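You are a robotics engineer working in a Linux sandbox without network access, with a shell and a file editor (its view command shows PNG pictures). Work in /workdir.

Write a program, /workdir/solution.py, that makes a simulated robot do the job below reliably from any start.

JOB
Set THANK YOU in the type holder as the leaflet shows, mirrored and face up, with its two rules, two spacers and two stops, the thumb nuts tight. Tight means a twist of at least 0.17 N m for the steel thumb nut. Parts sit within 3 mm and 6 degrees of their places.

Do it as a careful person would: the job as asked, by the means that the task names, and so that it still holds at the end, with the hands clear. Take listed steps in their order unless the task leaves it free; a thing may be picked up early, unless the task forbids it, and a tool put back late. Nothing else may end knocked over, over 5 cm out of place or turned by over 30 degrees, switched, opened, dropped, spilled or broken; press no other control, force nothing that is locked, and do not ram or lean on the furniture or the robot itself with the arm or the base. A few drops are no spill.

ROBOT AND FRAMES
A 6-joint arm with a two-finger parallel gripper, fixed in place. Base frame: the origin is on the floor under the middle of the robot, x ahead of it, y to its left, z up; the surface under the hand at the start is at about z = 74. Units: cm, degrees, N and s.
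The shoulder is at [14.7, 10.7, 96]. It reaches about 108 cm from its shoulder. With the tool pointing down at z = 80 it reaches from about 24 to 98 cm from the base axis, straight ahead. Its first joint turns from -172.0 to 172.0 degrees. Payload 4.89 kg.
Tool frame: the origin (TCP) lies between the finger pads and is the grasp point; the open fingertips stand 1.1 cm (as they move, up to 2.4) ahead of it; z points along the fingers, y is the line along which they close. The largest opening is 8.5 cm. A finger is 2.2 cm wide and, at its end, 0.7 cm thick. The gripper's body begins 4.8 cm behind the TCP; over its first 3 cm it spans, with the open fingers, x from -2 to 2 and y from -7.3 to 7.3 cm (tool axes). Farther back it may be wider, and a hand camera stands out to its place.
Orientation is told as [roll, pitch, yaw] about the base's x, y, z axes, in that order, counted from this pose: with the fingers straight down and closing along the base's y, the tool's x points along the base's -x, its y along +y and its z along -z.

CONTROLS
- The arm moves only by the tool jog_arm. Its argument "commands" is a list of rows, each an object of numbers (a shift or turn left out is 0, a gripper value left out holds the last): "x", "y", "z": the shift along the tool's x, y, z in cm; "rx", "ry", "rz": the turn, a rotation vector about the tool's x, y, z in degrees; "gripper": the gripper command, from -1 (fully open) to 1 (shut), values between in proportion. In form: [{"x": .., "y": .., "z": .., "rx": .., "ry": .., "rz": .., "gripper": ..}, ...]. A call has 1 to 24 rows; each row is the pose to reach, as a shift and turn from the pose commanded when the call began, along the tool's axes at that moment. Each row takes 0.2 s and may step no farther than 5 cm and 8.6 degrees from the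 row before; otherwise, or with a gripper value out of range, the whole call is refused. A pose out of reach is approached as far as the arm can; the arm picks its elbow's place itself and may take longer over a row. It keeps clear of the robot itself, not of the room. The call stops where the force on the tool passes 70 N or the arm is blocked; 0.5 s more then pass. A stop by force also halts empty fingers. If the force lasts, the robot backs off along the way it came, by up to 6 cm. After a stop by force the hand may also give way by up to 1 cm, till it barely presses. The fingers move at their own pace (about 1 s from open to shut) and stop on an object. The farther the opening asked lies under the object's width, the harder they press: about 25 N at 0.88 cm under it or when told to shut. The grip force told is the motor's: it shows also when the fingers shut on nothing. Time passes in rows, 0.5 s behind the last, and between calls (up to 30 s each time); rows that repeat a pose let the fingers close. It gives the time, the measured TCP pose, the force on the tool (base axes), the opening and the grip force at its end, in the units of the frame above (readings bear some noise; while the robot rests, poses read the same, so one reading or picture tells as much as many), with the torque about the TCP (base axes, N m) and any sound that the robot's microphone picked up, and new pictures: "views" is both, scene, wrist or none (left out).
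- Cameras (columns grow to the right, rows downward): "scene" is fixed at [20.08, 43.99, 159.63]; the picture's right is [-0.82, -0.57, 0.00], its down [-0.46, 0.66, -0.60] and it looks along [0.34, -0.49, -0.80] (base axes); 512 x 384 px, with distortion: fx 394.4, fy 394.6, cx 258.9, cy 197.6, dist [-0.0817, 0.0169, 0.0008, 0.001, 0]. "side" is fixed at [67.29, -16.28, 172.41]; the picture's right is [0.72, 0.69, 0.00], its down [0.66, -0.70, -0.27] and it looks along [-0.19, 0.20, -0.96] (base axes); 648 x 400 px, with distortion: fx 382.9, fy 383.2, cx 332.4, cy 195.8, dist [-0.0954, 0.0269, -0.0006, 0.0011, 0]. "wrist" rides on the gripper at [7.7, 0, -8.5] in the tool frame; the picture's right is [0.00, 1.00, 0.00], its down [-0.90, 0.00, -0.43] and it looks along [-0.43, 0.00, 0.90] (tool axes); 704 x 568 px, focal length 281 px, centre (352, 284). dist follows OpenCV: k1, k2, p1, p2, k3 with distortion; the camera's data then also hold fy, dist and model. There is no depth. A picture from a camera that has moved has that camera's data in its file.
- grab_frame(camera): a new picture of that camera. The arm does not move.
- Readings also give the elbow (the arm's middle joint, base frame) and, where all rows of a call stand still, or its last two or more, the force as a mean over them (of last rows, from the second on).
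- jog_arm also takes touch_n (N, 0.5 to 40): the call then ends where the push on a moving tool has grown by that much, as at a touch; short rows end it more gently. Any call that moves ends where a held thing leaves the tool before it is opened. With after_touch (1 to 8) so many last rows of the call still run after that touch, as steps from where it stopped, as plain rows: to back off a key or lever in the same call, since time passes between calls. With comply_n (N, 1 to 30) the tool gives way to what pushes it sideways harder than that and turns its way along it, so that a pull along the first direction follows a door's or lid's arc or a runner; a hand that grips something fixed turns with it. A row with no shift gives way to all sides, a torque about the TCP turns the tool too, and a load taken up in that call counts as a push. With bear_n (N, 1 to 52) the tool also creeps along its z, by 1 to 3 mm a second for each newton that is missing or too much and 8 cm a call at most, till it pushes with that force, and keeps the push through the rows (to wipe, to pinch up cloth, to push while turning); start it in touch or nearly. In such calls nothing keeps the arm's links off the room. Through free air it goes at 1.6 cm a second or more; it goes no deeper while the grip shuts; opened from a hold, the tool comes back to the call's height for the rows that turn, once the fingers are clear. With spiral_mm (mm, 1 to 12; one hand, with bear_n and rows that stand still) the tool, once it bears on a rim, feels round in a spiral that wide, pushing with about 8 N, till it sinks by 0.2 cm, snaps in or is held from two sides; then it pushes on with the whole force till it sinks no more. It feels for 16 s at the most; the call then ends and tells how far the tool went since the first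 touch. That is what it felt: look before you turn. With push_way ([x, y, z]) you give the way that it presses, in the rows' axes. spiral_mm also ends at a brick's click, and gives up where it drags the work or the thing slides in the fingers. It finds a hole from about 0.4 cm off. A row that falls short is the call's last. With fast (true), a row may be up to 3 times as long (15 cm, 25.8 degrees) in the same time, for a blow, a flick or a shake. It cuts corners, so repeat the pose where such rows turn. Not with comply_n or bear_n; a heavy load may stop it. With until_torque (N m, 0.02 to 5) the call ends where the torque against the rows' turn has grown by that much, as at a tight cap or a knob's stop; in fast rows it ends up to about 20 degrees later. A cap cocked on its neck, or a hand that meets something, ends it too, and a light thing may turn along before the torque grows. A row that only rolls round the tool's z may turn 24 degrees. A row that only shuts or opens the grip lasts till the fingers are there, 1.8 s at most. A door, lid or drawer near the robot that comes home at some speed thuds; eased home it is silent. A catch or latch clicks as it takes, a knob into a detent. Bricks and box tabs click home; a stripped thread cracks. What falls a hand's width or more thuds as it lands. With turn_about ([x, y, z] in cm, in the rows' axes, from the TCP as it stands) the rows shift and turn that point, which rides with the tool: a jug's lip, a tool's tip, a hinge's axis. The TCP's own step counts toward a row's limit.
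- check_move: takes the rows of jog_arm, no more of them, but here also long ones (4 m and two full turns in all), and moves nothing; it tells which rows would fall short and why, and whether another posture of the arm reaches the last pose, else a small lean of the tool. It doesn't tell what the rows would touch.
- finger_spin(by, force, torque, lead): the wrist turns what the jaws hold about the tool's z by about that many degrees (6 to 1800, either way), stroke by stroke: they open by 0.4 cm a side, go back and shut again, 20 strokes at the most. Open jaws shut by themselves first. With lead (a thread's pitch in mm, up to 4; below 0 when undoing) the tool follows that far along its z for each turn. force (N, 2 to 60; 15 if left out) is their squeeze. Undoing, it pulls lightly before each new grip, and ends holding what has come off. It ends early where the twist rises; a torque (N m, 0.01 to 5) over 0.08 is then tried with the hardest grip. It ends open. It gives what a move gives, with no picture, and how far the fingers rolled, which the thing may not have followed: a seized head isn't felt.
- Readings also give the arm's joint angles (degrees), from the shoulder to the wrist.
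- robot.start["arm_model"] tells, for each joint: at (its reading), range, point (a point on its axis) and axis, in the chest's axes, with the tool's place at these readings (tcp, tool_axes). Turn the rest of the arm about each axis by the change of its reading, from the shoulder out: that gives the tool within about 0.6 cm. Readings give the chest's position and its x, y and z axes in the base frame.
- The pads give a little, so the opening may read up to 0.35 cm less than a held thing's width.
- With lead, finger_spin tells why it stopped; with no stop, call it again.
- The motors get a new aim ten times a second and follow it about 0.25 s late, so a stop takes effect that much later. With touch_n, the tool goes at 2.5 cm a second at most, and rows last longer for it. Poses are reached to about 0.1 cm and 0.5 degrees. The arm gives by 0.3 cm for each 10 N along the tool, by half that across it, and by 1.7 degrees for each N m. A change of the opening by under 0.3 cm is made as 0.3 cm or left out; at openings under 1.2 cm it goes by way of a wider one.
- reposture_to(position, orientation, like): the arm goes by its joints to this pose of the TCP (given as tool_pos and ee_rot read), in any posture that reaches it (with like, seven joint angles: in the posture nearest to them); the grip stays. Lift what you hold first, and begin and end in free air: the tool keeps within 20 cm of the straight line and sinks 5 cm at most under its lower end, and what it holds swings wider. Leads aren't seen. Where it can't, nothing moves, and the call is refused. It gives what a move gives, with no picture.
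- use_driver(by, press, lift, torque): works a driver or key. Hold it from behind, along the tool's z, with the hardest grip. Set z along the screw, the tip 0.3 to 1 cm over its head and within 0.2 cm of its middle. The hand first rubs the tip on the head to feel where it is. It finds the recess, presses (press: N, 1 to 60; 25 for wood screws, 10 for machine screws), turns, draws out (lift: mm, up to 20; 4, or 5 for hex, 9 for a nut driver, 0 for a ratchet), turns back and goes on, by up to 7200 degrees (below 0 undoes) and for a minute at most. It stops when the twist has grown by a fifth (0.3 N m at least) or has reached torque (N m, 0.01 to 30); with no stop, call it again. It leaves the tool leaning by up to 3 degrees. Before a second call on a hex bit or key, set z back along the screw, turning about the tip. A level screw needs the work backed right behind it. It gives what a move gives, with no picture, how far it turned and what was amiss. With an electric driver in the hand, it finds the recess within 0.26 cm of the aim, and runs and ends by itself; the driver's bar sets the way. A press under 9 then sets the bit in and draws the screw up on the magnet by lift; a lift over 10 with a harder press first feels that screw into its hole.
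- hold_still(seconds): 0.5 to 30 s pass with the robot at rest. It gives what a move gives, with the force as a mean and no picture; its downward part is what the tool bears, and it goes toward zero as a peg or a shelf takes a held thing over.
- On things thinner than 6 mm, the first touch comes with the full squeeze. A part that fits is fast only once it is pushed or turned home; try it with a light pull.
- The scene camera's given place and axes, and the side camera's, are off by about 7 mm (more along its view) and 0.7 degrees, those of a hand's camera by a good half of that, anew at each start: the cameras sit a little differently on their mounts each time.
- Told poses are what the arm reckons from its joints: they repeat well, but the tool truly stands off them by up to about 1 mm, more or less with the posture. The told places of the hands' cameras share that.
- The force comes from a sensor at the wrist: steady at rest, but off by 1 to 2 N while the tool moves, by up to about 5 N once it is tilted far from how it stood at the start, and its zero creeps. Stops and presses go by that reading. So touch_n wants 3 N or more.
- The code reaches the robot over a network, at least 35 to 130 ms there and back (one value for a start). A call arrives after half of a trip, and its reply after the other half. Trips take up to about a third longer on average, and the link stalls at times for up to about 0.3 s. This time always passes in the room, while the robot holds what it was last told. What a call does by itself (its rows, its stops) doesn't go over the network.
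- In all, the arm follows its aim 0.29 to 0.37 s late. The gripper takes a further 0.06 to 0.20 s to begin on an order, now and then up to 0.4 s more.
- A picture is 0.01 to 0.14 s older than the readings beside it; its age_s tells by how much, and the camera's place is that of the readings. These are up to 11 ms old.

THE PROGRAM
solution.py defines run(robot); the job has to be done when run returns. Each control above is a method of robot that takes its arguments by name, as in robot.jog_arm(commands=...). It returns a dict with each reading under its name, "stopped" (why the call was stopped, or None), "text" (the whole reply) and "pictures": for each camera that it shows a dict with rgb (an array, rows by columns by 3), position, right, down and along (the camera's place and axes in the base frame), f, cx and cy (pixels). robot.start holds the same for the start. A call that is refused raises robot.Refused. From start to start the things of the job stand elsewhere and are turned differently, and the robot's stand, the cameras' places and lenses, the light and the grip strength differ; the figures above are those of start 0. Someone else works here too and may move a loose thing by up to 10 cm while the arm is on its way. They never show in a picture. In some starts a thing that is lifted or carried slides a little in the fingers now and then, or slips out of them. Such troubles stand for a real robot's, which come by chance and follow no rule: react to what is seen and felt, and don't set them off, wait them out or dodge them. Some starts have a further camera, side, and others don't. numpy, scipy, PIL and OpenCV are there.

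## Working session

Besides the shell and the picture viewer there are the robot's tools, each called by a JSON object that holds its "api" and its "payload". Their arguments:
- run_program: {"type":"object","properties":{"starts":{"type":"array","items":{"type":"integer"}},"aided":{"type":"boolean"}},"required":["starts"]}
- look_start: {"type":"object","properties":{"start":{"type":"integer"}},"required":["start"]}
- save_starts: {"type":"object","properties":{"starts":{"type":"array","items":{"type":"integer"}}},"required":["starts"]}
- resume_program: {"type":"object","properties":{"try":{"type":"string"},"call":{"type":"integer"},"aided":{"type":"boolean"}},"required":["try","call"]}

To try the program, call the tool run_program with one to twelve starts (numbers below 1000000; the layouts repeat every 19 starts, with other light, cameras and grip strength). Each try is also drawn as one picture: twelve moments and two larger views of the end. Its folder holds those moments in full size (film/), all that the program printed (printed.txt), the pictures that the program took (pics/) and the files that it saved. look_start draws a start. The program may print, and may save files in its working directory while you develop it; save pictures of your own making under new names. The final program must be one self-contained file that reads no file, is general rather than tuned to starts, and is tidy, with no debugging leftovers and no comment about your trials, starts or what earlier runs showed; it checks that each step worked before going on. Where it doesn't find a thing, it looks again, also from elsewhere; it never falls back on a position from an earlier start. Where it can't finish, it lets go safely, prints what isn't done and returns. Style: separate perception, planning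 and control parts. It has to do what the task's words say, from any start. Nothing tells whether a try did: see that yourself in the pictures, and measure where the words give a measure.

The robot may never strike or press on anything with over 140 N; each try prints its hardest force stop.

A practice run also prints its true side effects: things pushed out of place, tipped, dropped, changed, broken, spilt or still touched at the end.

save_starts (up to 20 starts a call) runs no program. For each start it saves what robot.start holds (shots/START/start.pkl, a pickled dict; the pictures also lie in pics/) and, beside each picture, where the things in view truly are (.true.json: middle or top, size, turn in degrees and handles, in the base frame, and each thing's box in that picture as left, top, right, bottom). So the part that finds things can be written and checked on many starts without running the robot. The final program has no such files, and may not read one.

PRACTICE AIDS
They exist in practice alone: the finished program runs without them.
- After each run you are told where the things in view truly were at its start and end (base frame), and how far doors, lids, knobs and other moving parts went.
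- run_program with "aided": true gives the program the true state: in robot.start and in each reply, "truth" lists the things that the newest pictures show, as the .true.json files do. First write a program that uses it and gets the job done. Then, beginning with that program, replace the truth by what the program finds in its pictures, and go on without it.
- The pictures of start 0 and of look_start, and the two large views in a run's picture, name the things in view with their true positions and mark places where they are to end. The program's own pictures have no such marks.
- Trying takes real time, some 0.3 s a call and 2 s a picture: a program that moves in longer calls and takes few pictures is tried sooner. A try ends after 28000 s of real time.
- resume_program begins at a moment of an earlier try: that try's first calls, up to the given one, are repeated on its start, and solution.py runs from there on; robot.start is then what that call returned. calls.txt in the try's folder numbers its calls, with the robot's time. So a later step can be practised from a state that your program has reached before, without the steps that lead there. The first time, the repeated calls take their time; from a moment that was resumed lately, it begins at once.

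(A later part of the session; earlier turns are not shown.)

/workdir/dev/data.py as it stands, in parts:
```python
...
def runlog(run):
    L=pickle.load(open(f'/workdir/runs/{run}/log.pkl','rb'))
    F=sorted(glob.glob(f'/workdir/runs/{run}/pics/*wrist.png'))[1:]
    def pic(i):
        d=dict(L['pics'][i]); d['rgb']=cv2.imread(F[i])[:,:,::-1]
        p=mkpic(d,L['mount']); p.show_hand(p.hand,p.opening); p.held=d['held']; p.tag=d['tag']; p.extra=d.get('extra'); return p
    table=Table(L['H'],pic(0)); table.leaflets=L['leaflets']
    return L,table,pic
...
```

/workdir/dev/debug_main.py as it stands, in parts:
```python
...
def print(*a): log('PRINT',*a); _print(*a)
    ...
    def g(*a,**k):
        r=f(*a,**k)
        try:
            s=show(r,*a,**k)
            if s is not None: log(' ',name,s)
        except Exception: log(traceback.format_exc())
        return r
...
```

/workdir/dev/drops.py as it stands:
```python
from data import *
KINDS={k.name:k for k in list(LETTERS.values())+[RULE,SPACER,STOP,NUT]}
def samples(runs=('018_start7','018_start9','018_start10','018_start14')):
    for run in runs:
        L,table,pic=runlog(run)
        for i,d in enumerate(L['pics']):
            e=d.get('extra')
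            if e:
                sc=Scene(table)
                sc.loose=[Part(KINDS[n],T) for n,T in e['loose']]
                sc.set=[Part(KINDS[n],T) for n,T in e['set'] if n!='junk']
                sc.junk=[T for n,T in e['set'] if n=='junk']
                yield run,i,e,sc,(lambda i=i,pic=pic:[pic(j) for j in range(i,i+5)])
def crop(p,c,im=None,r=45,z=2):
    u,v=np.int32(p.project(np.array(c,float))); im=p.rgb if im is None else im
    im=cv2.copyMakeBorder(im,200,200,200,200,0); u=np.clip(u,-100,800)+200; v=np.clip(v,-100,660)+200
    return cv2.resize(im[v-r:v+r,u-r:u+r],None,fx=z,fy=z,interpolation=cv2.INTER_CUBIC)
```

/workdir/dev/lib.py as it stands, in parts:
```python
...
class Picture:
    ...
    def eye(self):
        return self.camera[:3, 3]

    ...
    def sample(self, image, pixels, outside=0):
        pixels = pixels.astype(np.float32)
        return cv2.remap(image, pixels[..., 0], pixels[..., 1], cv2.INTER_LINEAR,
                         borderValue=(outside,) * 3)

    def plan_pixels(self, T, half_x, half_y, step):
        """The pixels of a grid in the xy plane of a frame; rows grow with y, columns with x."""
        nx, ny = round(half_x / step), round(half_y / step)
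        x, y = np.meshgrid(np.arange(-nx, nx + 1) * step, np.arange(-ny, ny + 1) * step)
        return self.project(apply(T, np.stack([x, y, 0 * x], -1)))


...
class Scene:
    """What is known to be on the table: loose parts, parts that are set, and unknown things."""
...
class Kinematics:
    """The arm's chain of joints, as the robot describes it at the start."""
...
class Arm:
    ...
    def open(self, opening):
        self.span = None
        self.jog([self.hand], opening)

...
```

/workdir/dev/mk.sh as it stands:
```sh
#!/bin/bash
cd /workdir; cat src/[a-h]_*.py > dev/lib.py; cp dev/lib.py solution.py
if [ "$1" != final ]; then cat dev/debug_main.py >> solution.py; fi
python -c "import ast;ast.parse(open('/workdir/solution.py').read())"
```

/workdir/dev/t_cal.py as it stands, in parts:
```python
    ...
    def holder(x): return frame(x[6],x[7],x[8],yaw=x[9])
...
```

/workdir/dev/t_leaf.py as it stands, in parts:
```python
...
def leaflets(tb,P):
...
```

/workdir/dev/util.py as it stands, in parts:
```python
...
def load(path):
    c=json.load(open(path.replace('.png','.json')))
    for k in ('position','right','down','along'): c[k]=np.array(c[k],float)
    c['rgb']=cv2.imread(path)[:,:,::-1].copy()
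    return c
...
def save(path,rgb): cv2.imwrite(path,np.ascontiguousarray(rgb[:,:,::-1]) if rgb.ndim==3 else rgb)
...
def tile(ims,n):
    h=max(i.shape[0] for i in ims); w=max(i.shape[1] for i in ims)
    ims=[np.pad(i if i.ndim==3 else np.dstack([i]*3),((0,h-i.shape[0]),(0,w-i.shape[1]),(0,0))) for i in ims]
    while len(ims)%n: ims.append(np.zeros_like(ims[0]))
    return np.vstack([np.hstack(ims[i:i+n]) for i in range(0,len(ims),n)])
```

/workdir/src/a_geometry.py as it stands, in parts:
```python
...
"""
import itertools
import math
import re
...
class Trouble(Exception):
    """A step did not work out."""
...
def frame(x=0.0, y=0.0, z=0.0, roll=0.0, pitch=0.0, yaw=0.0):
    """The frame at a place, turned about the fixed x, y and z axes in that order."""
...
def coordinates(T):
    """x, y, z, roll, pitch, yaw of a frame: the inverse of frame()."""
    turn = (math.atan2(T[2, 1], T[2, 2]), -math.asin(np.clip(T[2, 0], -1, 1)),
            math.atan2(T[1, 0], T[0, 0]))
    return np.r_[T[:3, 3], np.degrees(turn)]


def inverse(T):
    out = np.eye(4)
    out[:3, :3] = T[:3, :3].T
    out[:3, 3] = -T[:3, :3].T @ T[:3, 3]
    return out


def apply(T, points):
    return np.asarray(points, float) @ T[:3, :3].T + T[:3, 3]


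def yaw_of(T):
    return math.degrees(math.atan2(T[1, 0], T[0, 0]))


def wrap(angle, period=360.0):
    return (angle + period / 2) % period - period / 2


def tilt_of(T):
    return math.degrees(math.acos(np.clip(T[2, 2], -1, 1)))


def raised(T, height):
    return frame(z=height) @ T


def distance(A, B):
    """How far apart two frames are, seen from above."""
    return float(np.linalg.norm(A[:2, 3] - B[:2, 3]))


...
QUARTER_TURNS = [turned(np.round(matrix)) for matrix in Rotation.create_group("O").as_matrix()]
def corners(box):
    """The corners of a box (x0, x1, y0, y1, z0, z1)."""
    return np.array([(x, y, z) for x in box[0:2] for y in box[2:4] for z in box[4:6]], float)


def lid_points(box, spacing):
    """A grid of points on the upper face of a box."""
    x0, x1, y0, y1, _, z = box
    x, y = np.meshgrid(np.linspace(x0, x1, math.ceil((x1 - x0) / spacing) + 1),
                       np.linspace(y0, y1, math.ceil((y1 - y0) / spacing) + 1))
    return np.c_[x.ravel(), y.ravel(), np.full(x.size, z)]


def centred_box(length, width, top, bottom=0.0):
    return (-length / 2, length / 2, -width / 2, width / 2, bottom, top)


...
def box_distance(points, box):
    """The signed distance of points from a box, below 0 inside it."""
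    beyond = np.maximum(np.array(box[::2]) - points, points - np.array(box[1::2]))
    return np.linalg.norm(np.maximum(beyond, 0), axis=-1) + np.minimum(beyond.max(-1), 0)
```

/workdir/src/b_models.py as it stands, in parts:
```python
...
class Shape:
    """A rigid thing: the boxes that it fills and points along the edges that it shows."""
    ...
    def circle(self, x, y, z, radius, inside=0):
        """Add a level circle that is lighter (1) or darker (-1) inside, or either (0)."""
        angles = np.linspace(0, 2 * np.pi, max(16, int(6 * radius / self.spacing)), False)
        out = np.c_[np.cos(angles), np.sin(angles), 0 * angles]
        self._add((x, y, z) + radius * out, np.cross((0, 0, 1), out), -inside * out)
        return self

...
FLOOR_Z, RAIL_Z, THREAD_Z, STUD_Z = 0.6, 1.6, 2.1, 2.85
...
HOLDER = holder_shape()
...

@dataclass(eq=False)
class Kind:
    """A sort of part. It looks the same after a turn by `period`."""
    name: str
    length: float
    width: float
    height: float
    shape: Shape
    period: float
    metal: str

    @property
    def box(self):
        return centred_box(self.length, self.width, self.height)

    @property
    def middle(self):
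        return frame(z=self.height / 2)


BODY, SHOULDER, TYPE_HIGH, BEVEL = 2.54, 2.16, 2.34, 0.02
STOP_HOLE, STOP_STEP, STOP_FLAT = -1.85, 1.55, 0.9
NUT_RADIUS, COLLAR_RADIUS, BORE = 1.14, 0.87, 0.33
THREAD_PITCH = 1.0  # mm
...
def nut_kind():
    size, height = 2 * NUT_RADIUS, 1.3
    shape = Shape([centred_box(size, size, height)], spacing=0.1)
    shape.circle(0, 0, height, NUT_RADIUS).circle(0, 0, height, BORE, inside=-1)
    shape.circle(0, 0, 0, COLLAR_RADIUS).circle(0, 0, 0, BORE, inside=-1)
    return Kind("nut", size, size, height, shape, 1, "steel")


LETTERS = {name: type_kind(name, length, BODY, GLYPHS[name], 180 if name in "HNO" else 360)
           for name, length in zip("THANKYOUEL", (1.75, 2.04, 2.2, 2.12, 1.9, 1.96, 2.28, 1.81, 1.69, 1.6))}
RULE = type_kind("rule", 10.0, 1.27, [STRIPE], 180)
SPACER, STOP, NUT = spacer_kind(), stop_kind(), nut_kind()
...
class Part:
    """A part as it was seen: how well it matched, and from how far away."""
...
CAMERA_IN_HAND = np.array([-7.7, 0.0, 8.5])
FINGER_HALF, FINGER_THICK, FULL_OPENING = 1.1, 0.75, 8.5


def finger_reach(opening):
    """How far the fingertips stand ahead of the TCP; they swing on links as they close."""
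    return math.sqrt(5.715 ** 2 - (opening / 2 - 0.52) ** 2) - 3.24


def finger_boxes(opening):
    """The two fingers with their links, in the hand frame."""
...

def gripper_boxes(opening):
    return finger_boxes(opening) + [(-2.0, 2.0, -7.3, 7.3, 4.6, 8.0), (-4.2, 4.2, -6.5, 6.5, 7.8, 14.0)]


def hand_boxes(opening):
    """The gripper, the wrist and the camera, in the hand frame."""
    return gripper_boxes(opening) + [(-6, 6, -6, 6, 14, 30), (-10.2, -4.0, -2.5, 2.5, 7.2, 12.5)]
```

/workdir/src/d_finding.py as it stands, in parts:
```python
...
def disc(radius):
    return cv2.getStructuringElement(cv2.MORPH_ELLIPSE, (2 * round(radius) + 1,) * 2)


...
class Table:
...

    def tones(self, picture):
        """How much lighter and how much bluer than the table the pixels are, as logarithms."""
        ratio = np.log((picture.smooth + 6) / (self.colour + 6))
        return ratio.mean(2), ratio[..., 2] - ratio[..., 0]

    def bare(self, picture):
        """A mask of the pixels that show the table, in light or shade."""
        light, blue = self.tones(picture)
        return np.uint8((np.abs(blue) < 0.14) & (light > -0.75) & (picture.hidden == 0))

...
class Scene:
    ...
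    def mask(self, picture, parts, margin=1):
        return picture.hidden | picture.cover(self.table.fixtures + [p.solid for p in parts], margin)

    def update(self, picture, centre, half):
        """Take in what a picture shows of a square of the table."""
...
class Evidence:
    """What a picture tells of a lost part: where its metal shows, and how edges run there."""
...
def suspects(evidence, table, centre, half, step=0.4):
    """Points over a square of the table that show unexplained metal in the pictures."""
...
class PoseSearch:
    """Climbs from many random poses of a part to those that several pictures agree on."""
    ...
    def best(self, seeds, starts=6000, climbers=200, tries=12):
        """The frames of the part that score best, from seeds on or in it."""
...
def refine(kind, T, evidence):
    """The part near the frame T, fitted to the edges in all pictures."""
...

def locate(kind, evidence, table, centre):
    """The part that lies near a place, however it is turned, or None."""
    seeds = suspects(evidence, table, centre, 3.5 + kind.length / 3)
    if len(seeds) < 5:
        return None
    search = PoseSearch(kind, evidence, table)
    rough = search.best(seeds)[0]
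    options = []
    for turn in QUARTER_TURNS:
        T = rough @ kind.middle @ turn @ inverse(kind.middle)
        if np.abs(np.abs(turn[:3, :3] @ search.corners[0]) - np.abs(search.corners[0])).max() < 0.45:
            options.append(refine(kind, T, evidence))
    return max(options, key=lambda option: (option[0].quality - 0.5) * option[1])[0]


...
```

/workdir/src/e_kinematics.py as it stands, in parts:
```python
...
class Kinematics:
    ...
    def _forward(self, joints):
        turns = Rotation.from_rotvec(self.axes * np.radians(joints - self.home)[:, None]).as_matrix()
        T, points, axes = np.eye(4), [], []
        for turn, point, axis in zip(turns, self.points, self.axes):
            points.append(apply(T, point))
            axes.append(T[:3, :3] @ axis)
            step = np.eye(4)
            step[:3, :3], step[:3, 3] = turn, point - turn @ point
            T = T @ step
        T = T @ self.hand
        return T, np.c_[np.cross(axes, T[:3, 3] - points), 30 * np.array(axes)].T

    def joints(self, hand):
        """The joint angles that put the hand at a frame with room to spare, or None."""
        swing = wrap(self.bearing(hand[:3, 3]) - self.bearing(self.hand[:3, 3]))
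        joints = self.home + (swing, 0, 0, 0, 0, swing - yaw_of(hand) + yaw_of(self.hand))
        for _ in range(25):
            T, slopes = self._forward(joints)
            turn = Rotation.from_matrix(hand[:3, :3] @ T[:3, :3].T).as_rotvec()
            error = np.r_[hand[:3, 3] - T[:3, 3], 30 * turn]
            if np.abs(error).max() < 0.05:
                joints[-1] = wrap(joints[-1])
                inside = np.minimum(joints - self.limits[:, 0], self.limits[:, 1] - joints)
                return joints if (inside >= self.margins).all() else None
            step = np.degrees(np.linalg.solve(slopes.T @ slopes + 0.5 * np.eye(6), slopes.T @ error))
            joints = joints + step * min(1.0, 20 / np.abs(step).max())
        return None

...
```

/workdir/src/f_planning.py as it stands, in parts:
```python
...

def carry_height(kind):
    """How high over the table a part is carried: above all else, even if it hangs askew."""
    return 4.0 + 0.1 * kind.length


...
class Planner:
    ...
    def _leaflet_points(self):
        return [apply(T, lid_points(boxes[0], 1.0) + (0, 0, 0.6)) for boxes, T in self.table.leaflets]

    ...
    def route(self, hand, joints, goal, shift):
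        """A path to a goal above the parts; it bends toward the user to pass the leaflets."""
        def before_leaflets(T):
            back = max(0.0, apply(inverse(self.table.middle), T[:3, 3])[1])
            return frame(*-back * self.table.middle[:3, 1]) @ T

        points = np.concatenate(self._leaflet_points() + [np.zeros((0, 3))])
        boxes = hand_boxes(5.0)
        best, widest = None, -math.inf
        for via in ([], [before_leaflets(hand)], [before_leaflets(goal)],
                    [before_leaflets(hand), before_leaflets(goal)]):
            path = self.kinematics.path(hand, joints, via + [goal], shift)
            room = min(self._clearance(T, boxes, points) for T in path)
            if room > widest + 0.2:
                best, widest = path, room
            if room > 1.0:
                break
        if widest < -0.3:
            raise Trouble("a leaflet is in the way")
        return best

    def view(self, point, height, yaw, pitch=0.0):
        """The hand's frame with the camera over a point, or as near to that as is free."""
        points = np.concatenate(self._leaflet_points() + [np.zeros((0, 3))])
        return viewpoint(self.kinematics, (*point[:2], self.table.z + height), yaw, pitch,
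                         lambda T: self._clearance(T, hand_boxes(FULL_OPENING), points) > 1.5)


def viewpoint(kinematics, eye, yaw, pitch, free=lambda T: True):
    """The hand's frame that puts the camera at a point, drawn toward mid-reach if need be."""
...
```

```bash
cd /workdir; python - <<'E'
import re
def sub(path,a,b,cnt=1):
    s=open(path).read(); assert a in s,(path,a); open(path,'w').write(s.replace(a,b,cnt))
sub('src/b_models.py','NUT_RADIUS, COLLAR_RADIUS, BORE = 1.14, 0.87, 0.33','NUT_RADIUS, COLLAR_RADIUS, COLLAR, BORE = 1.14, 0.9, 0.24, 0.33')
sub('src/b_models.py','''    shape = Shape([centred_box(size, size, height)], spacing=0.1)
    shape.circle(0, 0, height, NUT_RADIUS).circle(0, 0, height, BORE, inside=-1)
    shape.circle(0, 0, 0, COLLAR_RADIUS).circle(0, 0, 0, BORE, inside=-1)
''','''    shape = Shape([centred_box(size, size, height, COLLAR), centred_box(1.4, 1.4, height)], spacing=0.1)
    shape.circle(0, 0, height, NUT_RADIUS).circle(0, 0, height, BORE, inside=-1)
    shape.circle(0, 0, COLLAR, NUT_RADIUS - 0.03).circle(0, 0, 0, COLLAR_RADIUS).circle(0, 0, 0.02, BORE, inside=-1)
''')
sub('src/b_models.py','''    @property
    def middle(self):
        return frame(z=self.height / 2)
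''','''    @property
    def middle(self):
        return frame(z=self.height / 2)

    @property
    def half(self):
        return np.array([self.length, self.width, self.height]) / 2

    def turned(self, T, turn):
        """The frame T of such a part, turned about the part's middle."""
        return T @ self.middle @ turn @ inverse(self.middle)
''')
s=open('src/d_finding.py').read()
a=s.index('def locate(kind'); b=s.index('# ====',a)
s=s[:a]+'''def alike(kind, A, B):
    """Whether a part looks about the same in two frames."""
    step = inverse(A @ kind.middle) @ B @ kind.middle
    return np.linalg.norm(step[:3, 3]) < 0.5 and max(tilt_of(step), abs(wrap(yaw_of(step), kind.period))) < 12


def locate(kind, evidence, table, centre):
    """The part that lies near a place, however it is turned, or None."""
    seeds = suspects(evidence, table, centre, 3.5 + kind.length / 3)
    if len(seeds) < 5:
        return None
    turns = [turn for turn in QUARTER_TURNS if np.abs(np.abs(turn[:3, :3]) @ kind.half - kind.half).max() < 0.45]
    guesses = []
    for rough, turn in itertools.product(PoseSearch(kind, evidence, table).best(seeds), turns):
        T = kind.turned(rough, turn)
        if len(guesses) < 24 and not any(alike(kind, T, other) for other in guesses):
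            guesses.append(T)
    part, _ = max((refine(kind, T, evidence) for T in guesses), key=lambda fitted: (fitted[0].quality - 0.4) * fitted[1])
    if kind is SPACER:
        part.frame = min((kind.turned(part.frame, frame(pitch=90 * i)) for i in range(4)), key=tilt_of)
    if kind is NUT:
        level = np.cross(part.frame[:3, 2], (0, 0, 1)) if abs(part.frame[2, 2]) < 0.98 else table.holder[:3, 0]
        x, y, _ = level @ part.frame[:3, :3]
        part.frame = part.frame @ frame(yaw=math.degrees(math.atan2(y, x)))
    return part


def unexplained(picture, scene, kind, half):
    """The places under the camera where the metal of a kind shows and no known part is."""
    step, centre, table = 0.15, picture.eye[:2], scene.table
    pixels = picture.plan_pixels(frame(*centre, table.z + 1.5), half, half, step)
    covered = picture.sample(np.float32((table.bare(picture) | scene.mask(picture, [])) == 0), pixels) > 0.5
    vast = cv2.dilate(cv2.morphologyEx(np.uint8(covered), cv2.MORPH_OPEN, disc(3.5 / step)), disc(1 / step))
    metal = np.uint8(picture.sample(Evidence(picture, scene, kind).metal, pixels) > 0.5)
    metal = cv2.morphologyEx(cv2.morphologyEx(metal, cv2.MORPH_CLOSE, disc(1)), cv2.MORPH_OPEN, disc(0.3 / step))
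    _, _, sizes, middles = cv2.connectedComponentsWithStats(np.uint8(metal > vast))
    places = centre + (middles[1:][sizes[1:, 4] * step ** 2 > 0.8] - round(half / step)) * step
    return [place for place in places if table.within_reach(place)]


'''+s[b:]
s=s.replace('''    def tones(self, picture):''','''    def within_reach(self, place):
        """Whether a place lies on this job's share of the table."""
        x, y, _ = apply(inverse(self.middle), (*place[:2], self.z))
        return abs(x) < 46 and -45 < y < 36

    def tones(self, picture):''')
open('src/d_finding.py','w').write(s)
E
bash dev/mk.sh; cd dev; export OMP_NUM_THREADS=1; time python t_loc.py; cd ..; dev/r <<'E'
from drops import *
import multiprocessing as mp
S=list(samples())
def one(n):
    cv2.setNumThreads(1)
    run,i,e,sc,P=S[n]; P=P(); t=e['truth']; kind=KINDS[e['kind']]; c=np.array(t['centre'])
    for p in sc.loose: p.quality=0.8; p.range=30
    sc.update(P[0],P[0].eye[:2],22)
    sc.loose=[p for p in sc.loose if not (p.kind is kind and np.linalg.norm(p.middle-c)<1.5)]
    U=sorted(unexplained(P[0],sc,kind,20),key=lambda u:np.linalg.norm(u-e['at'][:2]))
    junk=[T[:2,3] for T in sc.junk]
    return f"{run[9:]}:{i} {kind.name} {t['tilt']} "+' '.join(f"{np.linalg.norm(u-c[:2]):.1f}"+('j' if any(np.linalg.norm(u-j)<3 for j in junk) else '') for u in U)
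with mp.Pool(2) as pool: R=pool.map(one,range(len(S)),1)
print('; '.join(R))
E
```

```text
7:31 rule q0.68 d0.07 tilt 96/96 3s; 7:37 U q0.94 d0.05 tilt 1/0 3s; 7:43 nut q0.76 d0.06 tilt 0/0 3s; 7:49 stop q0.89 d0.02 tilt 0/0 3s; 7:55 nut q0.62 d0.11 tilt 3/0 3s; 7:61 spacer q0.83 d0.08 tilt 0/90 3s; 7:67 Y q0.81 d0.06 tilt 90/90 3s; 7:73 spacer q0.57 d0.06 tilt 89/90 3s; 7:79 rule q0.81 d0.12 tilt 160/160 3s; 7:85 stop q0.85 d0.09 tilt 1/0 3s; 7:91 O q0.67 d0.08 tilt 90/90 3s; 9:32 U q0.43 d0.04 tilt 6/0 3s; 9:38 spacer q0.84 d0.13 tilt 0/0 3s; 9:44 stop q0.89 d0.13 tilt 0/0 4s; 9:50 nut q0.84 d0.11 tilt 2/0 3s; 9:56 Y q0.69 d0.14 tilt 1/0 3s; 9:62 rule q0.79 d0.08 tilt 90/90 3s; 9:68 rule q0.82 d0.12 tilt 90/90 3s; 9:74 nut q0.65 d0.13 tilt 90/90 3s; 9:80 O q0.83 d0.07 tilt 1/0 3s; 9:86 stop q0.74 d0.12 tilt 0/0 3s; 10:26 rule q0.64 d0.03 tilt 90/90 3s; 10:32 rule q0.74 d0.05 tilt 90/90 3s; 10:38 nut q0.78 d0.05 tilt 179/180 3s; 10:50 spacer q0.83 d0.09 tilt 0/180 3s; 10:56 stop q0.95 d0.10 tilt 0/0 3s; 10:62 spacer q0.86 d0.09 tilt 0/0 3s; 10:68 O q0.77 d0.07 tilt 90/90 3s; 10:74 K q0.80 d0.03 tilt 91/90 3s; 10:80 stop q0.94 d0.07 tilt 0/0 3s; 10:86 Y q0.73 d0.10 tilt 91/90 3s; 10:92 nut q0.73 d0.04 tilt 179/180 3s; 14:31 stop q0.75 d0.06 tilt 0/0 3s; 14:37 O q0.77 d0.12 tilt 91/90 3s; 14:43 U q0.77 d0.09 tilt 91/90 3s; 14:49 Y q0.79 d0.06 tilt 91/90 3s; 14:55 nut q0.76 d0.09 tilt 2/0 3s; 14:61 rule q0.84 d0.10 tilt 89/90 3s; 14:67 spacer q0.75 d0.03 tilt 0/90 3s; 14:73 stop q0.84 d0.04 tilt 0/0 3s; 14:79 nut q0.61 d0.12 tilt 4/0 3s; 14:85 spacer q0.83 d0.02 tilt 0/0 3s; 14:91 rule q0.79 d0.12 tilt 90/90 3s
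10:44 U q0.47 d3.87 tilt 89/0 3s BAD
7:31 rule 96 0.5; 7:37 U 0 0.3; 7:43 nut 0 0.2; 7:49 stop 0 0.1 15.8 16.9 18.2 18.9j 20.9; 7:55 nut 0 0.2 9.9 25.6j; 7:61 spacer 90 0.1; 7:67 Y 90 0.2 19.9j; 7:73 spacer 90 0.3; 7:79 rule 160 0.1 21.4j 23.6j; 7:85 stop 0 0.0; 7:91 O 90 0.1 17.3j 18.9; 9:32 U 0 ; 9:38 spacer 0 9.4 16.6 0.1 19.9; 9:44 stop 0 0.2 13.4; 9:50 nut 0 0.2; 9:56 Y 0 0.1 12.7j; 9:62 rule 90 0.1; 9:68 rule 90 0.1; 9:74 nut 90 0.2 23.1 27.7; 9:80 O 0 0.1 13.5j 20.3; 9:86 stop 0 0.2 15.1; 10:26 rule 90 0.1; 10:32 rule 90 0.6 8.1j; 10:38 nut 180 ; 10:44 U 0 0.3 4.5; 10:50 spacer 180 0.1 19.1j; 10:56 stop 0 0.1 16.9 17.2j 19.7; 10:62 spacer 0 0.0 18.1; 10:68 O 90 0.1 24.6 28.0j; 10:74 K 90 0.2 12.7j 17.2j; 10:80 stop 0 0.2 12.3 16.3 18.9 24.0j; 10:86 Y 90 0.2; 10:92 nut 180 0.1; 14:31 stop 0 2.9 3.0; 14:37 O 90 0.3; 14:43 U 90 0.2 14.3j; 14:49 Y 90 0.3 7.7j 6.5j; 14:55 nut 0 0.1; 14:61 rule 90 0.1; 14:67 spacer 90 0.1; 14:73 stop 0 0.1 18.8 24.3; 14:79 nut 0 0.1; 14:85 spacer 0 0.1; 14:91 rule 90 0.2 20.5
real	1m12.992s
user	2m16.787s
sys	0m3.484s
```

```bash
cd /workdir; dev/r <<'E'
from drops import *
ims=[]
for run,i,e,sc,P in samples():
    if f"{run[9:]}:{i}" not in ('9:32','9:38','10:38','14:31','10:44'): continue
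    P=P(); t=e['truth']; kind=KINDS[e['kind']]; c=np.array(t['centre'])
    print(run,i,apply(inverse(sc.table.holder),c),apply(inverse(sc.table.holder),e['at']))
    for p in sc.loose: p.quality=0.8; p.range=30
    sc.update(P[0],P[0].eye[:2],22)
    sc.loose=[p for p in sc.loose if not (p.kind is kind and np.linalg.norm(p.middle-c)<1.5)]
    ev=Evidence(P[0],sc,kind)
    ims+=[crop(P[0],c,r=75,z=2),crop(P[0],c,np.dstack([np.uint8(ev.metal*127+128)]*3),r=75,z=2),crop(P[1],c,r=75,z=2)]
save('/workdir/pics/t.png',tile(ims,6))
E
```

```text
018_start9 32 [-3.78   1.99   4.153] [-3.126  1.601  5.708]
018_start9 38 [-23.678  -0.232   1.053] [-15.277  -3.936   5.626]
018_start10 38 [-5.933 -1.4    2.582] [-7.398 -6.37   5.882]
018_start10 44 [-12.433  11.3     1.282] [-12.733  11.16    5.102]
018_start14 31 [-5.416  2.799  3.897] [-5.085  2.539  6.583]
```

View /workdir/pics/t.png

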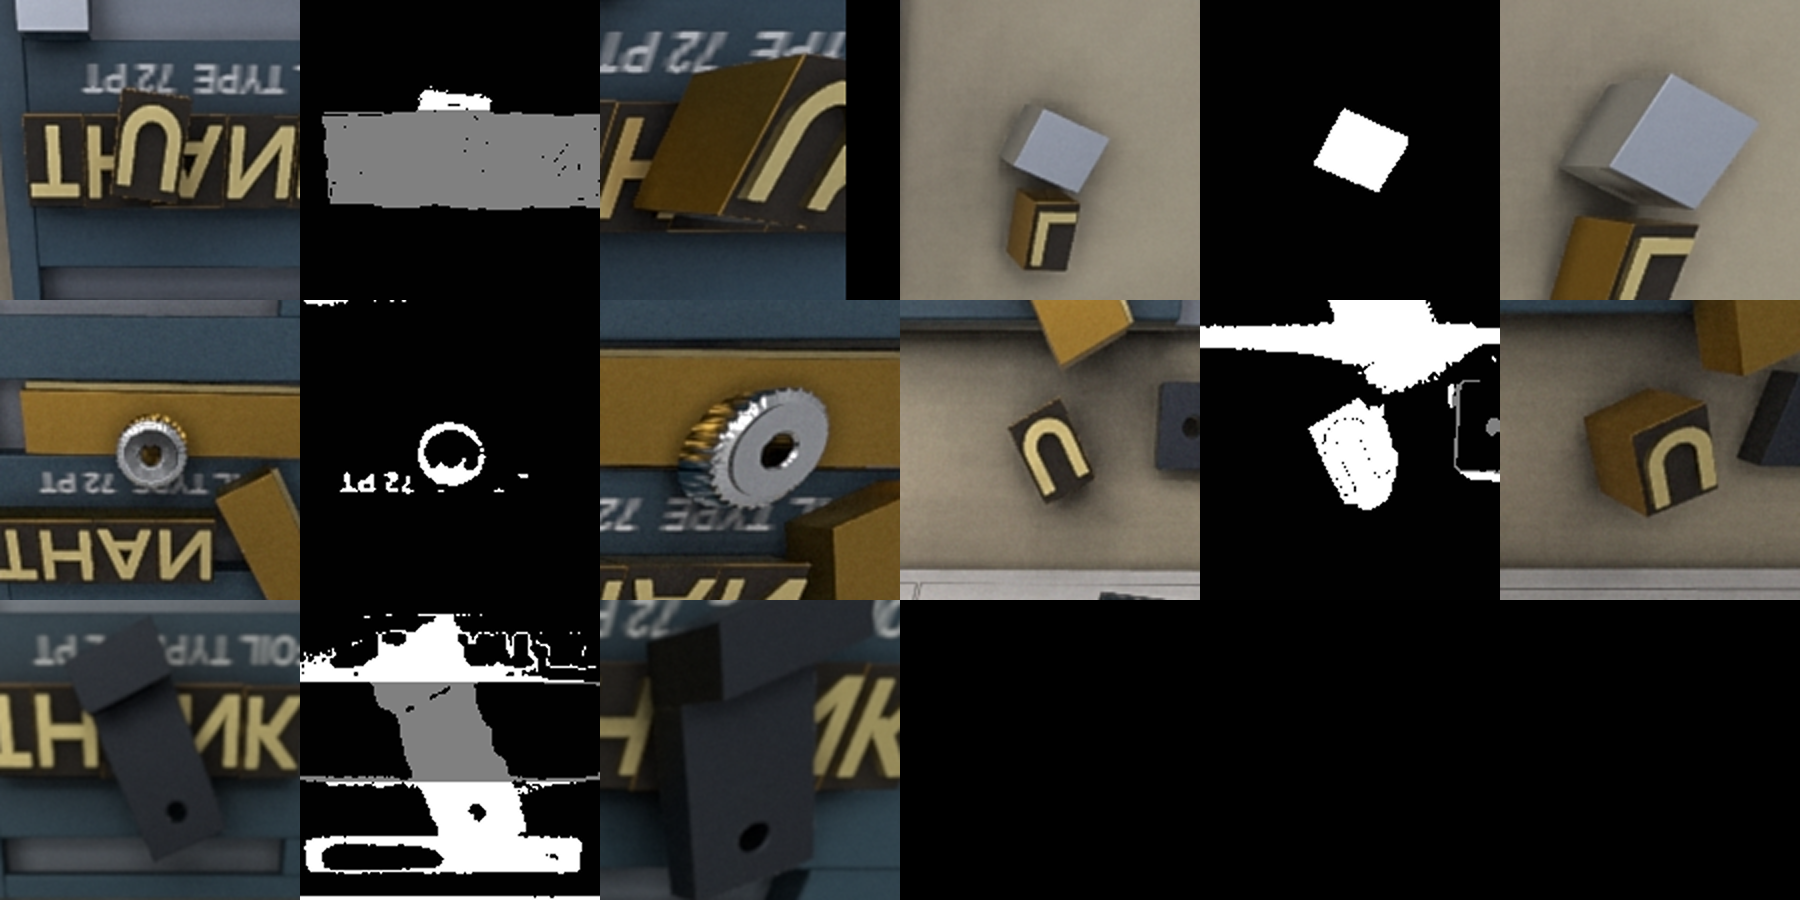

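```bash
cd /workdir; cp -r src /tmp/src_before_recovery; python - <<'E'
def sub(path,a,b,cnt=1):
    s=open(path).read(); assert a in s,(path,a); open(path,'w').write(s.replace(a,b,cnt))
sub('src/a_geometry.py','import itertools\n','import functools\nimport itertools\n')
sub('src/e_kinematics.py','''        return T, np.c_[np.cross(axes, T[:3, 3] - points), 30 * np.array(axes)].T
''','''        return T, np.array(points), np.array(axes)

    def wrist(self, joints):
        """The places of the last three joints."""
        return self._forward(joints)[1][-3:]
''')
sub('src/e_kinematics.py','''            T, slopes = self._forward(joints)
''','''            T, points, axes = self._forward(joints)
            slopes = np.c_[np.cross(axes, T[:3, 3] - points), 30 * axes].T
''')
s=open('src/f_planning.py').read()
a=s.index('@dataclass\nclass Grip:'); b=s.index('    def view(self')
s=s[:a]+'''def flips_needed(kind, T):
    """How many quarter turns in the hand stand up a part that lies as in the frame T."""
    axis = np.abs(T[2, :3]).argmax()
    if kind is SPACER:
        return int(axis == 1)
    if axis == 2:
        return 0 if T[2, 2] > 0 else 2
    return 2 if kind is RULE and axis == 1 else 1


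def lowest_corner(boxes, frames):
    """The level of the lowest corner of some boxes, for one frame or an array of them."""
    points = np.concatenate([corners(box) for box in boxes])
    return (frames[..., 2, :3] @ points.T).min(-1) + frames[..., 2, 3]


@dataclass
class Grip:
    """A way to hold a part: the hand in the part's frame and the width between the pads."""
    hand: np.ndarray
    span: float
    cost: float
    rest: np.ndarray    # how the part comes to lie on the table when it is put down
    final: bool         # whether the part can be set in the holder with this grip


def setting_grips(kind):
    """The grips to set a part with, which spare the rails and its neighbours."""
    over_rails = RAIL_Z - FLOOR_Z + 0.1
    inside = min(0.0, kind.length / 2 - FINGER_HALF - 0.15)
    ways = {STOP: [(1.7, 0.6, 0, 0.0)],
            NUT: [(0, 0.3, turn, 0.0) for turn in range(0, 360, 15)],
            RULE: [(x, over_rails, turn, abs(x)) for x in (0, -1, 1) for turn in (0, 180)]}
    for x, tip, turn, cost in ways.get(kind, [(inside, over_rails, 0, 0.0), (inside, over_rails, 180, 1.0)]):
        for half_turn in (0, 180) if kind.period == 180 else (0,):
            yield half_turn, frame(x, 0, tip + finger_reach(kind.width), yaw=turn), cost


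def bearing_points(kind, axis):
    """Points midway between jaws that close along an axis, where both of them would bear."""
    if kind is NUT and axis < 2:
        return np.linspace((0, 0, COLLAR), (0, 0, kind.height), 12)
    half = kind.half * (0.7 if kind is NUT else 1.0) - 0.02
    lines = [np.linspace(-h, h, round(2 * h / 0.15) + 1) if i != axis else [0.0] for i, h in enumerate(half)]
    points = apply(kind.middle, np.stack(np.meshgrid(*lines), -1).reshape(-1, 3))
    ends = [points + side * np.eye(3)[axis] * (kind.half[axis] - 0.25) for side in (1, -1)]
    solid = [np.min([box_distance(end, box) for box in kind.shape.boxes], axis=0) < 0.02 for end in ends]
    return points[solid[0] & solid[1]]


@functools.cache
def moving_grips(kind):
    """Grips just to move a part, each with the most upright way of putting it down; best first."""
    faces = {tuple(turn[2, :3]): turn for turn in QUARTER_TURNS}.values()
    rests = [frame(z=np.abs(turn[2, :3]) @ kind.half) @ turn @ inverse(kind.middle) for turn in faces]
    flips = np.array([[flips_needed(kind, rest)] for rest in rests])
    shifts = np.array([frame(x, 0, z) for x in np.arange(-0.7, 0.8, 0.35) for z in np.arange(-0.9, 0.7, 0.15)])
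    grips = []
    for turn, pitch, along in itertools.product(QUARTER_TURNS, range(-40, 50, 10),
                                                (0, 1.7, -1.7) if kind.length > 5 else (0,)):
        axis = np.abs(turn[:3, 1]).argmax()
        span = 2 * kind.half[axis]
        if span > FULL_OPENING - 1.7 or (along and axis == 0):
            continue
        tips = frame(along) @ kind.middle @ turn @ frame(pitch=pitch) @ shifts
        points = (bearing_points(kind, axis) - tips[:, None, :3, 3]) @ tips[0, :3, :3]
        bite = np.minimum(points[..., 2], 0.25 + FINGER_HALF - np.abs(points[..., 0])).max(1)
        hands = tips @ frame(z=finger_reach(span))
        resting = np.array(rests)[:, None] @ hands
        drop = np.maximum(0.15 - lowest_corner(finger_boxes(span), resting), 0)
        free = (drop < 0.25) & (lowest_corner(body_boxes(), resting) > HEADROOM)
        costs = np.where(free, 20 * flips + 10 * drop + 4 * (1 - resting[..., 2, 2]), np.inf)
        for i in np.flatnonzero((bite > 0.45) & free.any(0)):
            cost = 5 + costs[:, i].min() + 8 * max(0.0, 1.1 - bite[i]) + abs(shifts[i, 0, 3]) + abs(along) / 2
            grips.append(Grip(hands[i], span, cost, rests[costs[:, i].argmin()], False))
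    return sorted(grips, key=lambda grip: grip.cost)


@dataclass
class Grasp:
    grip: Grip
    hand: np.ndarray
    opening: float

    def backed_off(self, length):
        """The hand on its way in, which is as steep as the pads allow."""
        way = np.cross(self.hand[:3, 1], np.cross((0, 0, 1), self.hand[:3, 1]))
        return frame(*length * way / np.linalg.norm(way)) @ self.hand

    @property
    def hover(self):
        return self.backed_off(8.0)


class Planner:
    """Finds poses and ways for the hand that the arm reaches and that touch nothing."""

    def __init__(self, kinematics, scene):
        self.kinematics, self.scene, self.table = kinematics, scene, scene.table
        self.leaflets = np.concatenate([np.zeros((0, 3))] + [
            apply(T, lid_points(boxes[0], 1.0) + (0, 0, 0.6)) for boxes, T in self.table.leaflets])

    def _obstacles(self, near, without=None):
        """Points on top of everything around a place."""
        scene, table = self.scene, self.table
        points = np.concatenate(
            [apply(table.holder, HOLDER.surface), self.leaflets,
             np.c_[scene.clutter, np.full(len(scene.clutter), table.z + 2.6)]]
            + [apply(p.frame, p.kind.shape.surface) for p in scene.loose + scene.set if p is not without])
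        away = np.linalg.norm(points[:, :2] - near[:2, 3], axis=1)
        return points[away < 10 + 2 * (points[:, 2] - table.z)]

    @staticmethod
    def _clearance(hand, boxes, points):
        local = apply(inverse(hand), points)
        return min(box_distance(local, box).min(initial=9.0) for box in boxes)

    def _fit_in(self, hand, span, points):
        """A cost for the fingers being close to things at a pose, and their best opening."""
        shut = self._clearance(hand, hand_boxes(span), points)
        options = [(math.inf, span)]
        for extra, cost in ((1.7, 0.0), (0.8, 0.7)) if shut > 0.03 else ():
            room = min(shut, self._clearance(hand, finger_boxes(span + extra), points),
                       lowest_corner(finger_boxes(span + extra), hand) - self.table.z + 0.25)
            options.append((cost + 8 * max(0.0, 0.4 - room) if room > 0.03 else math.inf, span + extra))
        return min(options)

    def _candidates(self, part):
        """The grips that keep the hand off the table, each with the hand's frame; best first."""
        kind, level = part.kind, self.table.z
        if tilt_of(part.frame) < 8:
            for half_turn, hand, cost in sorted(setting_grips(kind), key=lambda way: way[2]):
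                grip = Grip(hand, kind.width, cost, np.eye(4), True)
                yield grip, part.frame @ frame(yaw=half_turn) @ hand
        grips = moving_grips(kind)
        turns = range(0, 90, 15) if kind is NUT and abs(part.frame[2, 2]) > 0.98 else (0,)
        hands = np.array([part.frame @ frame(yaw=turn) for turn in turns]) @ np.array([[g.hand] for g in grips])
        for i, j in np.argwhere(lowest_corner(body_boxes(), hands) > level + HEADROOM):
            if lowest_corner(finger_boxes(grips[i].span), hands[i, j]) > level + 0.14:
                yield grips[i], hands[i, j]

    def grasp(self, part, hand_now):
        """The best grasp of a part, or None."""
        points = self._obstacles(part.frame, without=part)
        best, lowest, out_of_reach = None, math.inf, set()
        for grip, hand in self._candidates(part):
            if grip.cost >= lowest:
                break
            cost = grip.cost + 4 * (1 - hand[2, 2]) + abs(wrap(yaw_of(hand) - yaw_of(hand_now))) / 360
            attitude = tuple(np.round(hand[:3, :3], 2).flat)
            if cost >= lowest or attitude in out_of_reach:
                continue
            closeness, opening = self._fit_in(hand, grip.span, points)
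            grasp = Grasp(grip, hand, opening)
            if cost + closeness < lowest:
                if self.reaches(grasp.hand, grasp.hover):
                    best, lowest = grasp, cost + closeness
                else:
                    out_of_reach.add(attitude)
            if lowest <= grip.cost + 0.5 and lowest < 5 and grip.cost == 0 and False:
                break
        return best

    def reaches(self, *hands):
        """Whether the arm reaches some frames with its wrist well off the table and the leaflets."""
        for hand in hands:
            joints = self.kinematics.joints(hand)
            if joints is None:
                return False
            wrist = self.kinematics.wrist(joints)
            apart = np.linalg.norm(self.leaflets[:, None] - wrist, axis=2).min(initial=99)
            if wrist[:, 2].min() < self.table.z + 12 or apart < 8:
                return False
        return True

    def free_places(self, held, rest, hand_now):
        """Frames on bare table where a held part can be put down and taken up again, best first."""
        kind, yaw = held.kind, yaw_of(hand_now) - yaw_of(rest @ inverse(held.frame))
        places = [self.table.middle @ frame(x, y) for x in range(-36, 37, 4) for y in range(-32, 5, 4)]
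        for place in sorted(places, key=lambda T: distance(T, hand_now) + distance(T, self.table.middle)):
            points = self._obstacles(place)
            room = np.linalg.norm(points[:, :2] - place[:2, 3], axis=1).min(initial=99)
            if room < max(kind.length / 2 + 2, 4.5):
                continue
            for turn in (0, 45, -45, 90, -90, 135, -135, 180):
                T = frame(*place[:3, 3], yaw=yaw + turn) @ rest
                hand = T @ inverse(held.frame)
                if (self._clearance(hand, hand_boxes(5.0), points) > 1.0 and self.reaches(hand, raised(hand, 12))
                        and self._leads_on(Part(kind, T), hand)):
                    yield T
                    break

    def _leads_on(self, part, hand):
        """Whether a part can be taken from where it lies to be set, or to be turned further up."""
        grasp = self.grasp(part, hand)
        return grasp is not None and (
            grasp.grip.final or flips_needed(part.kind, grasp.grip.rest) < flips_needed(part.kind, part.frame))

    def route(self, hand, joints, goal, shift):
        """A path to a goal above the parts. The hand travels upright, and past the leaflets."""
        def upright(T):
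            return [frame(*T[:3, 3] + (0, 0, 5), yaw=yaw_of(T))] if tilt_of(T) > 25 else []

        def before_leaflets(T):
            back = max(0.0, apply(inverse(self.table.middle), T[:3, 3])[1])
            return frame(*-back * self.table.middle[:3, 1]) @ T

        first, last = ((upright(T) or [T])[0] for T in (hand, goal))
        best, widest = None, -math.inf
        for via in ([], [first], [last], [first, last]):
            waypoints = upright(hand) + [before_leaflets(T) for T in via] + upright(goal) + [goal]
            path = self.kinematics.path(hand, joints, waypoints, shift)
            room = min(self._clearance(T, hand_boxes(5.0), self.leaflets) for T in path)
            if room > widest + 0.2:
                best, widest = path, room
            if room > 1.0:
                break
        if widest < -0.3:
            raise Trouble("a leaflet is in the way")
        return best

'''+s[b:]
s=s.replace('''            if lowest <= grip.cost + 0.5 and lowest < 5 and grip.cost == 0 and False:
                break
''','')
s=s.replace('''        points = np.concatenate(self._leaflet_points() + [np.zeros((0, 3))])
        return viewpoint(self.kinematics, (*point[:2], self.table.z + height), yaw, pitch,
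                         lambda T: self._clearance(T, hand_boxes(FULL_OPENING), points) > 1.5)''','''        return viewpoint(self.kinematics, (*point[:2], self.table.z + height), yaw, pitch,
                         lambda T: self._clearance(T, hand_boxes(FULL_OPENING), self.leaflets) > 1.5)''')
s=s.replace('''def carry_height(kind):''','''HEADROOM = 2.2  # between the table and the body of the hand


def carry_height(kind):''')
open('src/f_planning.py','w').write(s)
sub('src/b_models.py','''def gripper_boxes(opening):
    return finger_boxes(opening) + [(-2.0, 2.0, -7.3, 7.3, 4.6, 8.0), (-4.2, 4.2, -6.5, 6.5, 7.8, 14.0)]


def hand_boxes(opening):
    """The gripper, the wrist and the camera, in the hand frame."""
    return gripper_boxes(opening) + [(-6, 6, -6, 6, 14, 30), (-10.2, -4.0, -2.5, 2.5, 7.2, 12.5)]
''','''def gripper_boxes(opening):
    return finger_boxes(opening) + PALM


def hand_boxes(opening):
    return finger_boxes(opening) + HAND_BODY
''')
sub('src/b_models.py','''FINGER_HALF, FINGER_THICK, FULL_OPENING = 1.1, 0.75, 8.5
''','''FINGER_HALF, FINGER_THICK, FULL_OPENING = 1.1, 0.75, 8.5
PALM = [(-2.0, 2.0, -7.3, 7.3, 4.6, 8.0), (-4.2, 4.2, -6.5, 6.5, 7.8, 14.0)]
HAND_BODY = PALM + [(-6, 6, -6, 6, 14, 30), (-10.2, -4.0, -2.5, 2.5, 7.2, 12.5)]  # with wrist and camera
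''')
sub('src/f_planning.py','body_boxes()','HAND_BODY',9)
E
cat dev/t_plan.py
```

```text
from data import *
for i in range(19):
    st=pickle.load(open(f'/workdir/shots/{i}/start.pkl','rb')); K=Kinematics(st)
    if i in STARTS:
        H,m,P=survey(i); H[2,3]=74; tb=Table(H,P[0]); tb.find_leaflets(P)
    else:
        sc,H=guess_holder(Picture(st['pictures']['scene']),np.array([50,0.]),100,0.6,74,range(0,360,5)); tb=Table(H,Picture(st['pictures']['scene']))
    S=Scene(tb); kinds=dict(LETTERS,rule=RULE,stop=STOP,nut=NUT,spacer=SPACER)
    S.loose=[Part(kinds[n],frame(*c[:2],74,yaw=y)) for n,c,y in truth(i)]; pl=Planner(K,S); out=[]; t0=time.time()
    for p in S.loose:
        g=pl.grasp(p,H)
        if g is None: out.append(p.kind.name+':NONE')
        elif g.grip.cost>0 or g.opening-g.grip.span<1: out.append(f"{p.kind.name}:{'' if g.grip.final else 'MOVE'}{np.round(coordinates(g.grip.hand)[[0,4,5]],1).tolist()}o{g.opening-g.grip.span:.1f}")
    print(i,len(S.loose),round(time.time()-t0,1),*out)
```

```bash
cd /workdir; python - <<'E'
s=open('src/f_planning.py').read()
a=s.index('def setting_grips'); b=s.index('def bearing_points')
s=s[:a]+'''def setting_grips(kind):
    """The grips to set a part with, which spare the rails and its neighbours; best first."""
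    over_rails = RAIL_Z - FLOOR_Z + 0.1
    inside = min(0.0, kind.length / 2 - FINGER_HALF - 0.15)
    if kind is STOP:
        ways = [(1.7, 0.6, 0)]
    elif kind is NUT:
        ways = [(0.0, 0.3, 0)]
    elif kind is RULE:
        ways = [(x, over_rails, 0) for x in (0.0, -1.0, 1.0)]
    else:
        ways = [(inside, over_rails, turn) for turn in (0, 180)]
    return [Grip(frame(x, 0, tip + finger_reach(kind.width), yaw=turn), kind.width, min(rank, 1), np.eye(4), True)
            for rank, (x, tip, turn) in enumerate(ways)]


'''+s[b:]
s=s.replace('''            for half_turn, hand, cost in sorted(setting_grips(kind), key=lambda way: way[2]):
                grip = Grip(hand, kind.width, cost, np.eye(4), True)
                yield grip, part.frame @ frame(yaw=half_turn) @ hand
''','''            for grip, turn in itertools.product(setting_grips(kind), np.arange(0, 360, max(kind.period, 15))):
                yield grip, part.frame @ frame(yaw=turn) @ grip.hand
''')
s=s.replace('''    def _candidates(self, part):
        """The grips that keep the hand off the table, each with the hand's frame; best first."""
        kind, level = part.kind, self.table.z
        if tilt_of(part.frame) < 8:
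            for grip, turn in itertools.product(setting_grips(kind), np.arange(0, 360, max(kind.period, 15))):
                yield grip, part.frame @ frame(yaw=turn) @ grip.hand
        grips = moving_grips(kind)
''','''    @staticmethod
    def _to_set(part):
        """The grips to set a part with as it stands, each with the hand's frame."""
        turns = np.arange(0, 360, max(part.kind.period, 15)) if tilt_of(part.frame) < 8 else ()
        for grip, turn in itertools.product(setting_grips(part.kind), turns):
            yield grip, part.frame @ frame(yaw=turn) @ grip.hand

    def _to_move(self, part):
        """The grips to move a part with that keep the hand off the table, likewise."""
        kind, level, grips = part.kind, self.table.z, moving_grips(part.kind)
''')
s=s.replace('''        points = self._obstacles(part.frame, without=part)
        best, lowest, out_of_reach = None, math.inf, set()
        for grip, hand in self._candidates(part):
''','''        points = self._obstacles(part.frame, without=part)
        return (self._best(self._to_set(part), points, hand_now)
                or self._best(self._to_move(part), points, hand_now))

    def _best(self, candidates, points, hand_now):
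        best, lowest, out_of_reach = None, math.inf, set()
        for grip, hand in candidates:
''')
s=s.replace('cost = 5 + costs[:, i].min()','cost = costs[:, i].min()')
open('src/f_planning.py','w').write(s)
E
bash dev/mk.sh; cd dev; export OMP_NUM_THREADS=1; python t_plan.py; cd ..; dev/r <<'E'
from drops import *
st=pickle.load(open('/workdir/shots/7/start.pkl','rb')); K=Kinematics(st)
L,table,pic=runlog('018_start7'); sc=Scene(table); pl=Planner(K,sc)
for kind in (LETTERS['T'],LETTERS['O'],SPACER,NUT,STOP,RULE):
    t0=time.process_time(); n=len(moving_grips(kind)); print(kind.name,n,round(time.process_time()-t0,1))
    for turn in (frame(roll=90),frame(pitch=90),frame(roll=180)):
        T=table.middle@frame(10,-18,np.abs(turn[2,:3])@kind.half,yaw=30)@turn@inverse(kind.middle); part=Part(kind,T); hand=table.middle@frame(0,-18,10); out=[]
        t0=time.process_time()
        for _ in range(4):
            g=pl.grasp(part,hand)
            if g is None: out.append('NONE'); break
            if g.grip.final: out.append('final'); break
            held=Part(kind,inverse(g.grip.hand)); T=next(pl.free_places(held,g.grip.rest,g.hand),None)
            if T is None: out.append('NOPLACE'); break
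            hand=T@g.grip.hand
            out.append(f"c{g.grip.cost:.1f} span{g.grip.span:.2f} {coordinates(g.hand)[4]:.0f}>{coordinates(hand)[4]:.0f} drop{0.15+table.z-lowest_corner(finger_boxes(g.grip.span),hand):.2f}")
            part=Part(kind,T)
        print('  ',out,round(time.process_time()-t0,1))
E
```

```text
0 16 0.2
1 16 0.1 T:[-0.4, 0.0, 0.0]o0.8 K:[-0.3, 0.0, 0.0]o0.8
2 16 0.4 nut:MOVE[0.0, -10.0, -90.0]o1.7
3 16 0.1
4 16 0.3 T:[-0.4, 0.0, 180.0]o1.7 U:[-0.3, 0.0, 180.0]o1.7
5 16 0.1
6 16 0.3 stop:[1.7, 0.0, 0.0]o0.8 nut:MOVE[0.0, -10.0, 90.0]o1.7
7 16 0.1
8 16 0.5 K:MOVE[0.0, -10.0, -90.0]o1.7 spacer:MOVE[0.0, -20.0, 90.0]o1.7
9 16 0.1
10 16 0.1 Y:[-0.3, 0.0, 180.0]o1.7 U:[-0.3, 0.0, 0.0]o0.8
11 16 0.5 stop:MOVE[1.7, -0.0, 180.0]o1.7 stop:MOVE[1.4, 10.0, 180.0]o1.7
12 16 0.3
13 16 0.5 spacer:MOVE[0.0, -0.0, -90.0]o1.7 Y:MOVE[0.0, 10.0, 90.0]o1.7
14 16 3.2 N:MOVE[0.5, 10.0, 0.0]o1.7 nut:MOVE[0.4, -10.0, 180.0]o1.7
15 16 0.2 K:MOVE[0.3, 10.0, 0.0]o1.7 stop:MOVE[1.7, -0.0, 180.0]o1.7
16 16 0.1
17 16 0.4
18 16 1.4 K:[-0.3, 0.0, 180.0]o1.7 Y:[-0.3, 0.0, 180.0]o1.7 O:MOVE[1.1, 10.0, 0.0]o0.8 stop:MOVE[1.0, -20.0, 0.0]o1.7
T 10412 0.1
   ['c0.9 span1.75 50>-40 drop-0.54', 'final'] 0.0
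   ['c20.0 span2.54 -0>-0 drop-0.12', 'NOPLACE'] 2.3
   ['c21.4 span1.75 -40>50 drop-0.47', 'c1.4 span1.75 -40>50 drop-0.27', 'final'] 0.1
O 11052 0.1
   ['c0.9 span2.28 50>-40 drop-0.54', 'final'] 0.0
   ['c0.9 span2.54 50>-40 drop-0.54', 'final'] 0.0
   ['c20.9 span2.54 50>-40 drop-0.63', 'c0.9 span2.54 50>-40 drop-0.54', 'final'] 0.1
spacer 10480 0.1
   ['NOPLACE'] 2.1
   ['NOPLACE'] 21.3
   ['NOPLACE'] 16.1
nut 5788 0.1
   ['NOPLACE'] 2.1
   ['c20.0 span1.30 -0>-0 drop-0.09', 'NOPLACE'] 2.2
   ['NOPLACE'] 89.2
stop 18323 0.4
   ['NOPLACE'] 2.1
   ['c20.0 span2.54 -0>-0 drop-1.90', 'NOPLACE'] 2.2
   ['NOPLACE'] 2.1
rule 21910 0.5
   ['c23.4 span2.34 40>-50 drop-4.20', 'c0.9 span1.27 50>-40 drop-0.54', 'final'] 0.2
   ['c0.9 span1.27 50>-40 drop-0.54', 'final'] 0.1
   ['c21.4 span1.27 40>-50 drop-3.81', 'c0.9 span1.27 50>-40 drop-0.54', 'final'] 0.2
```

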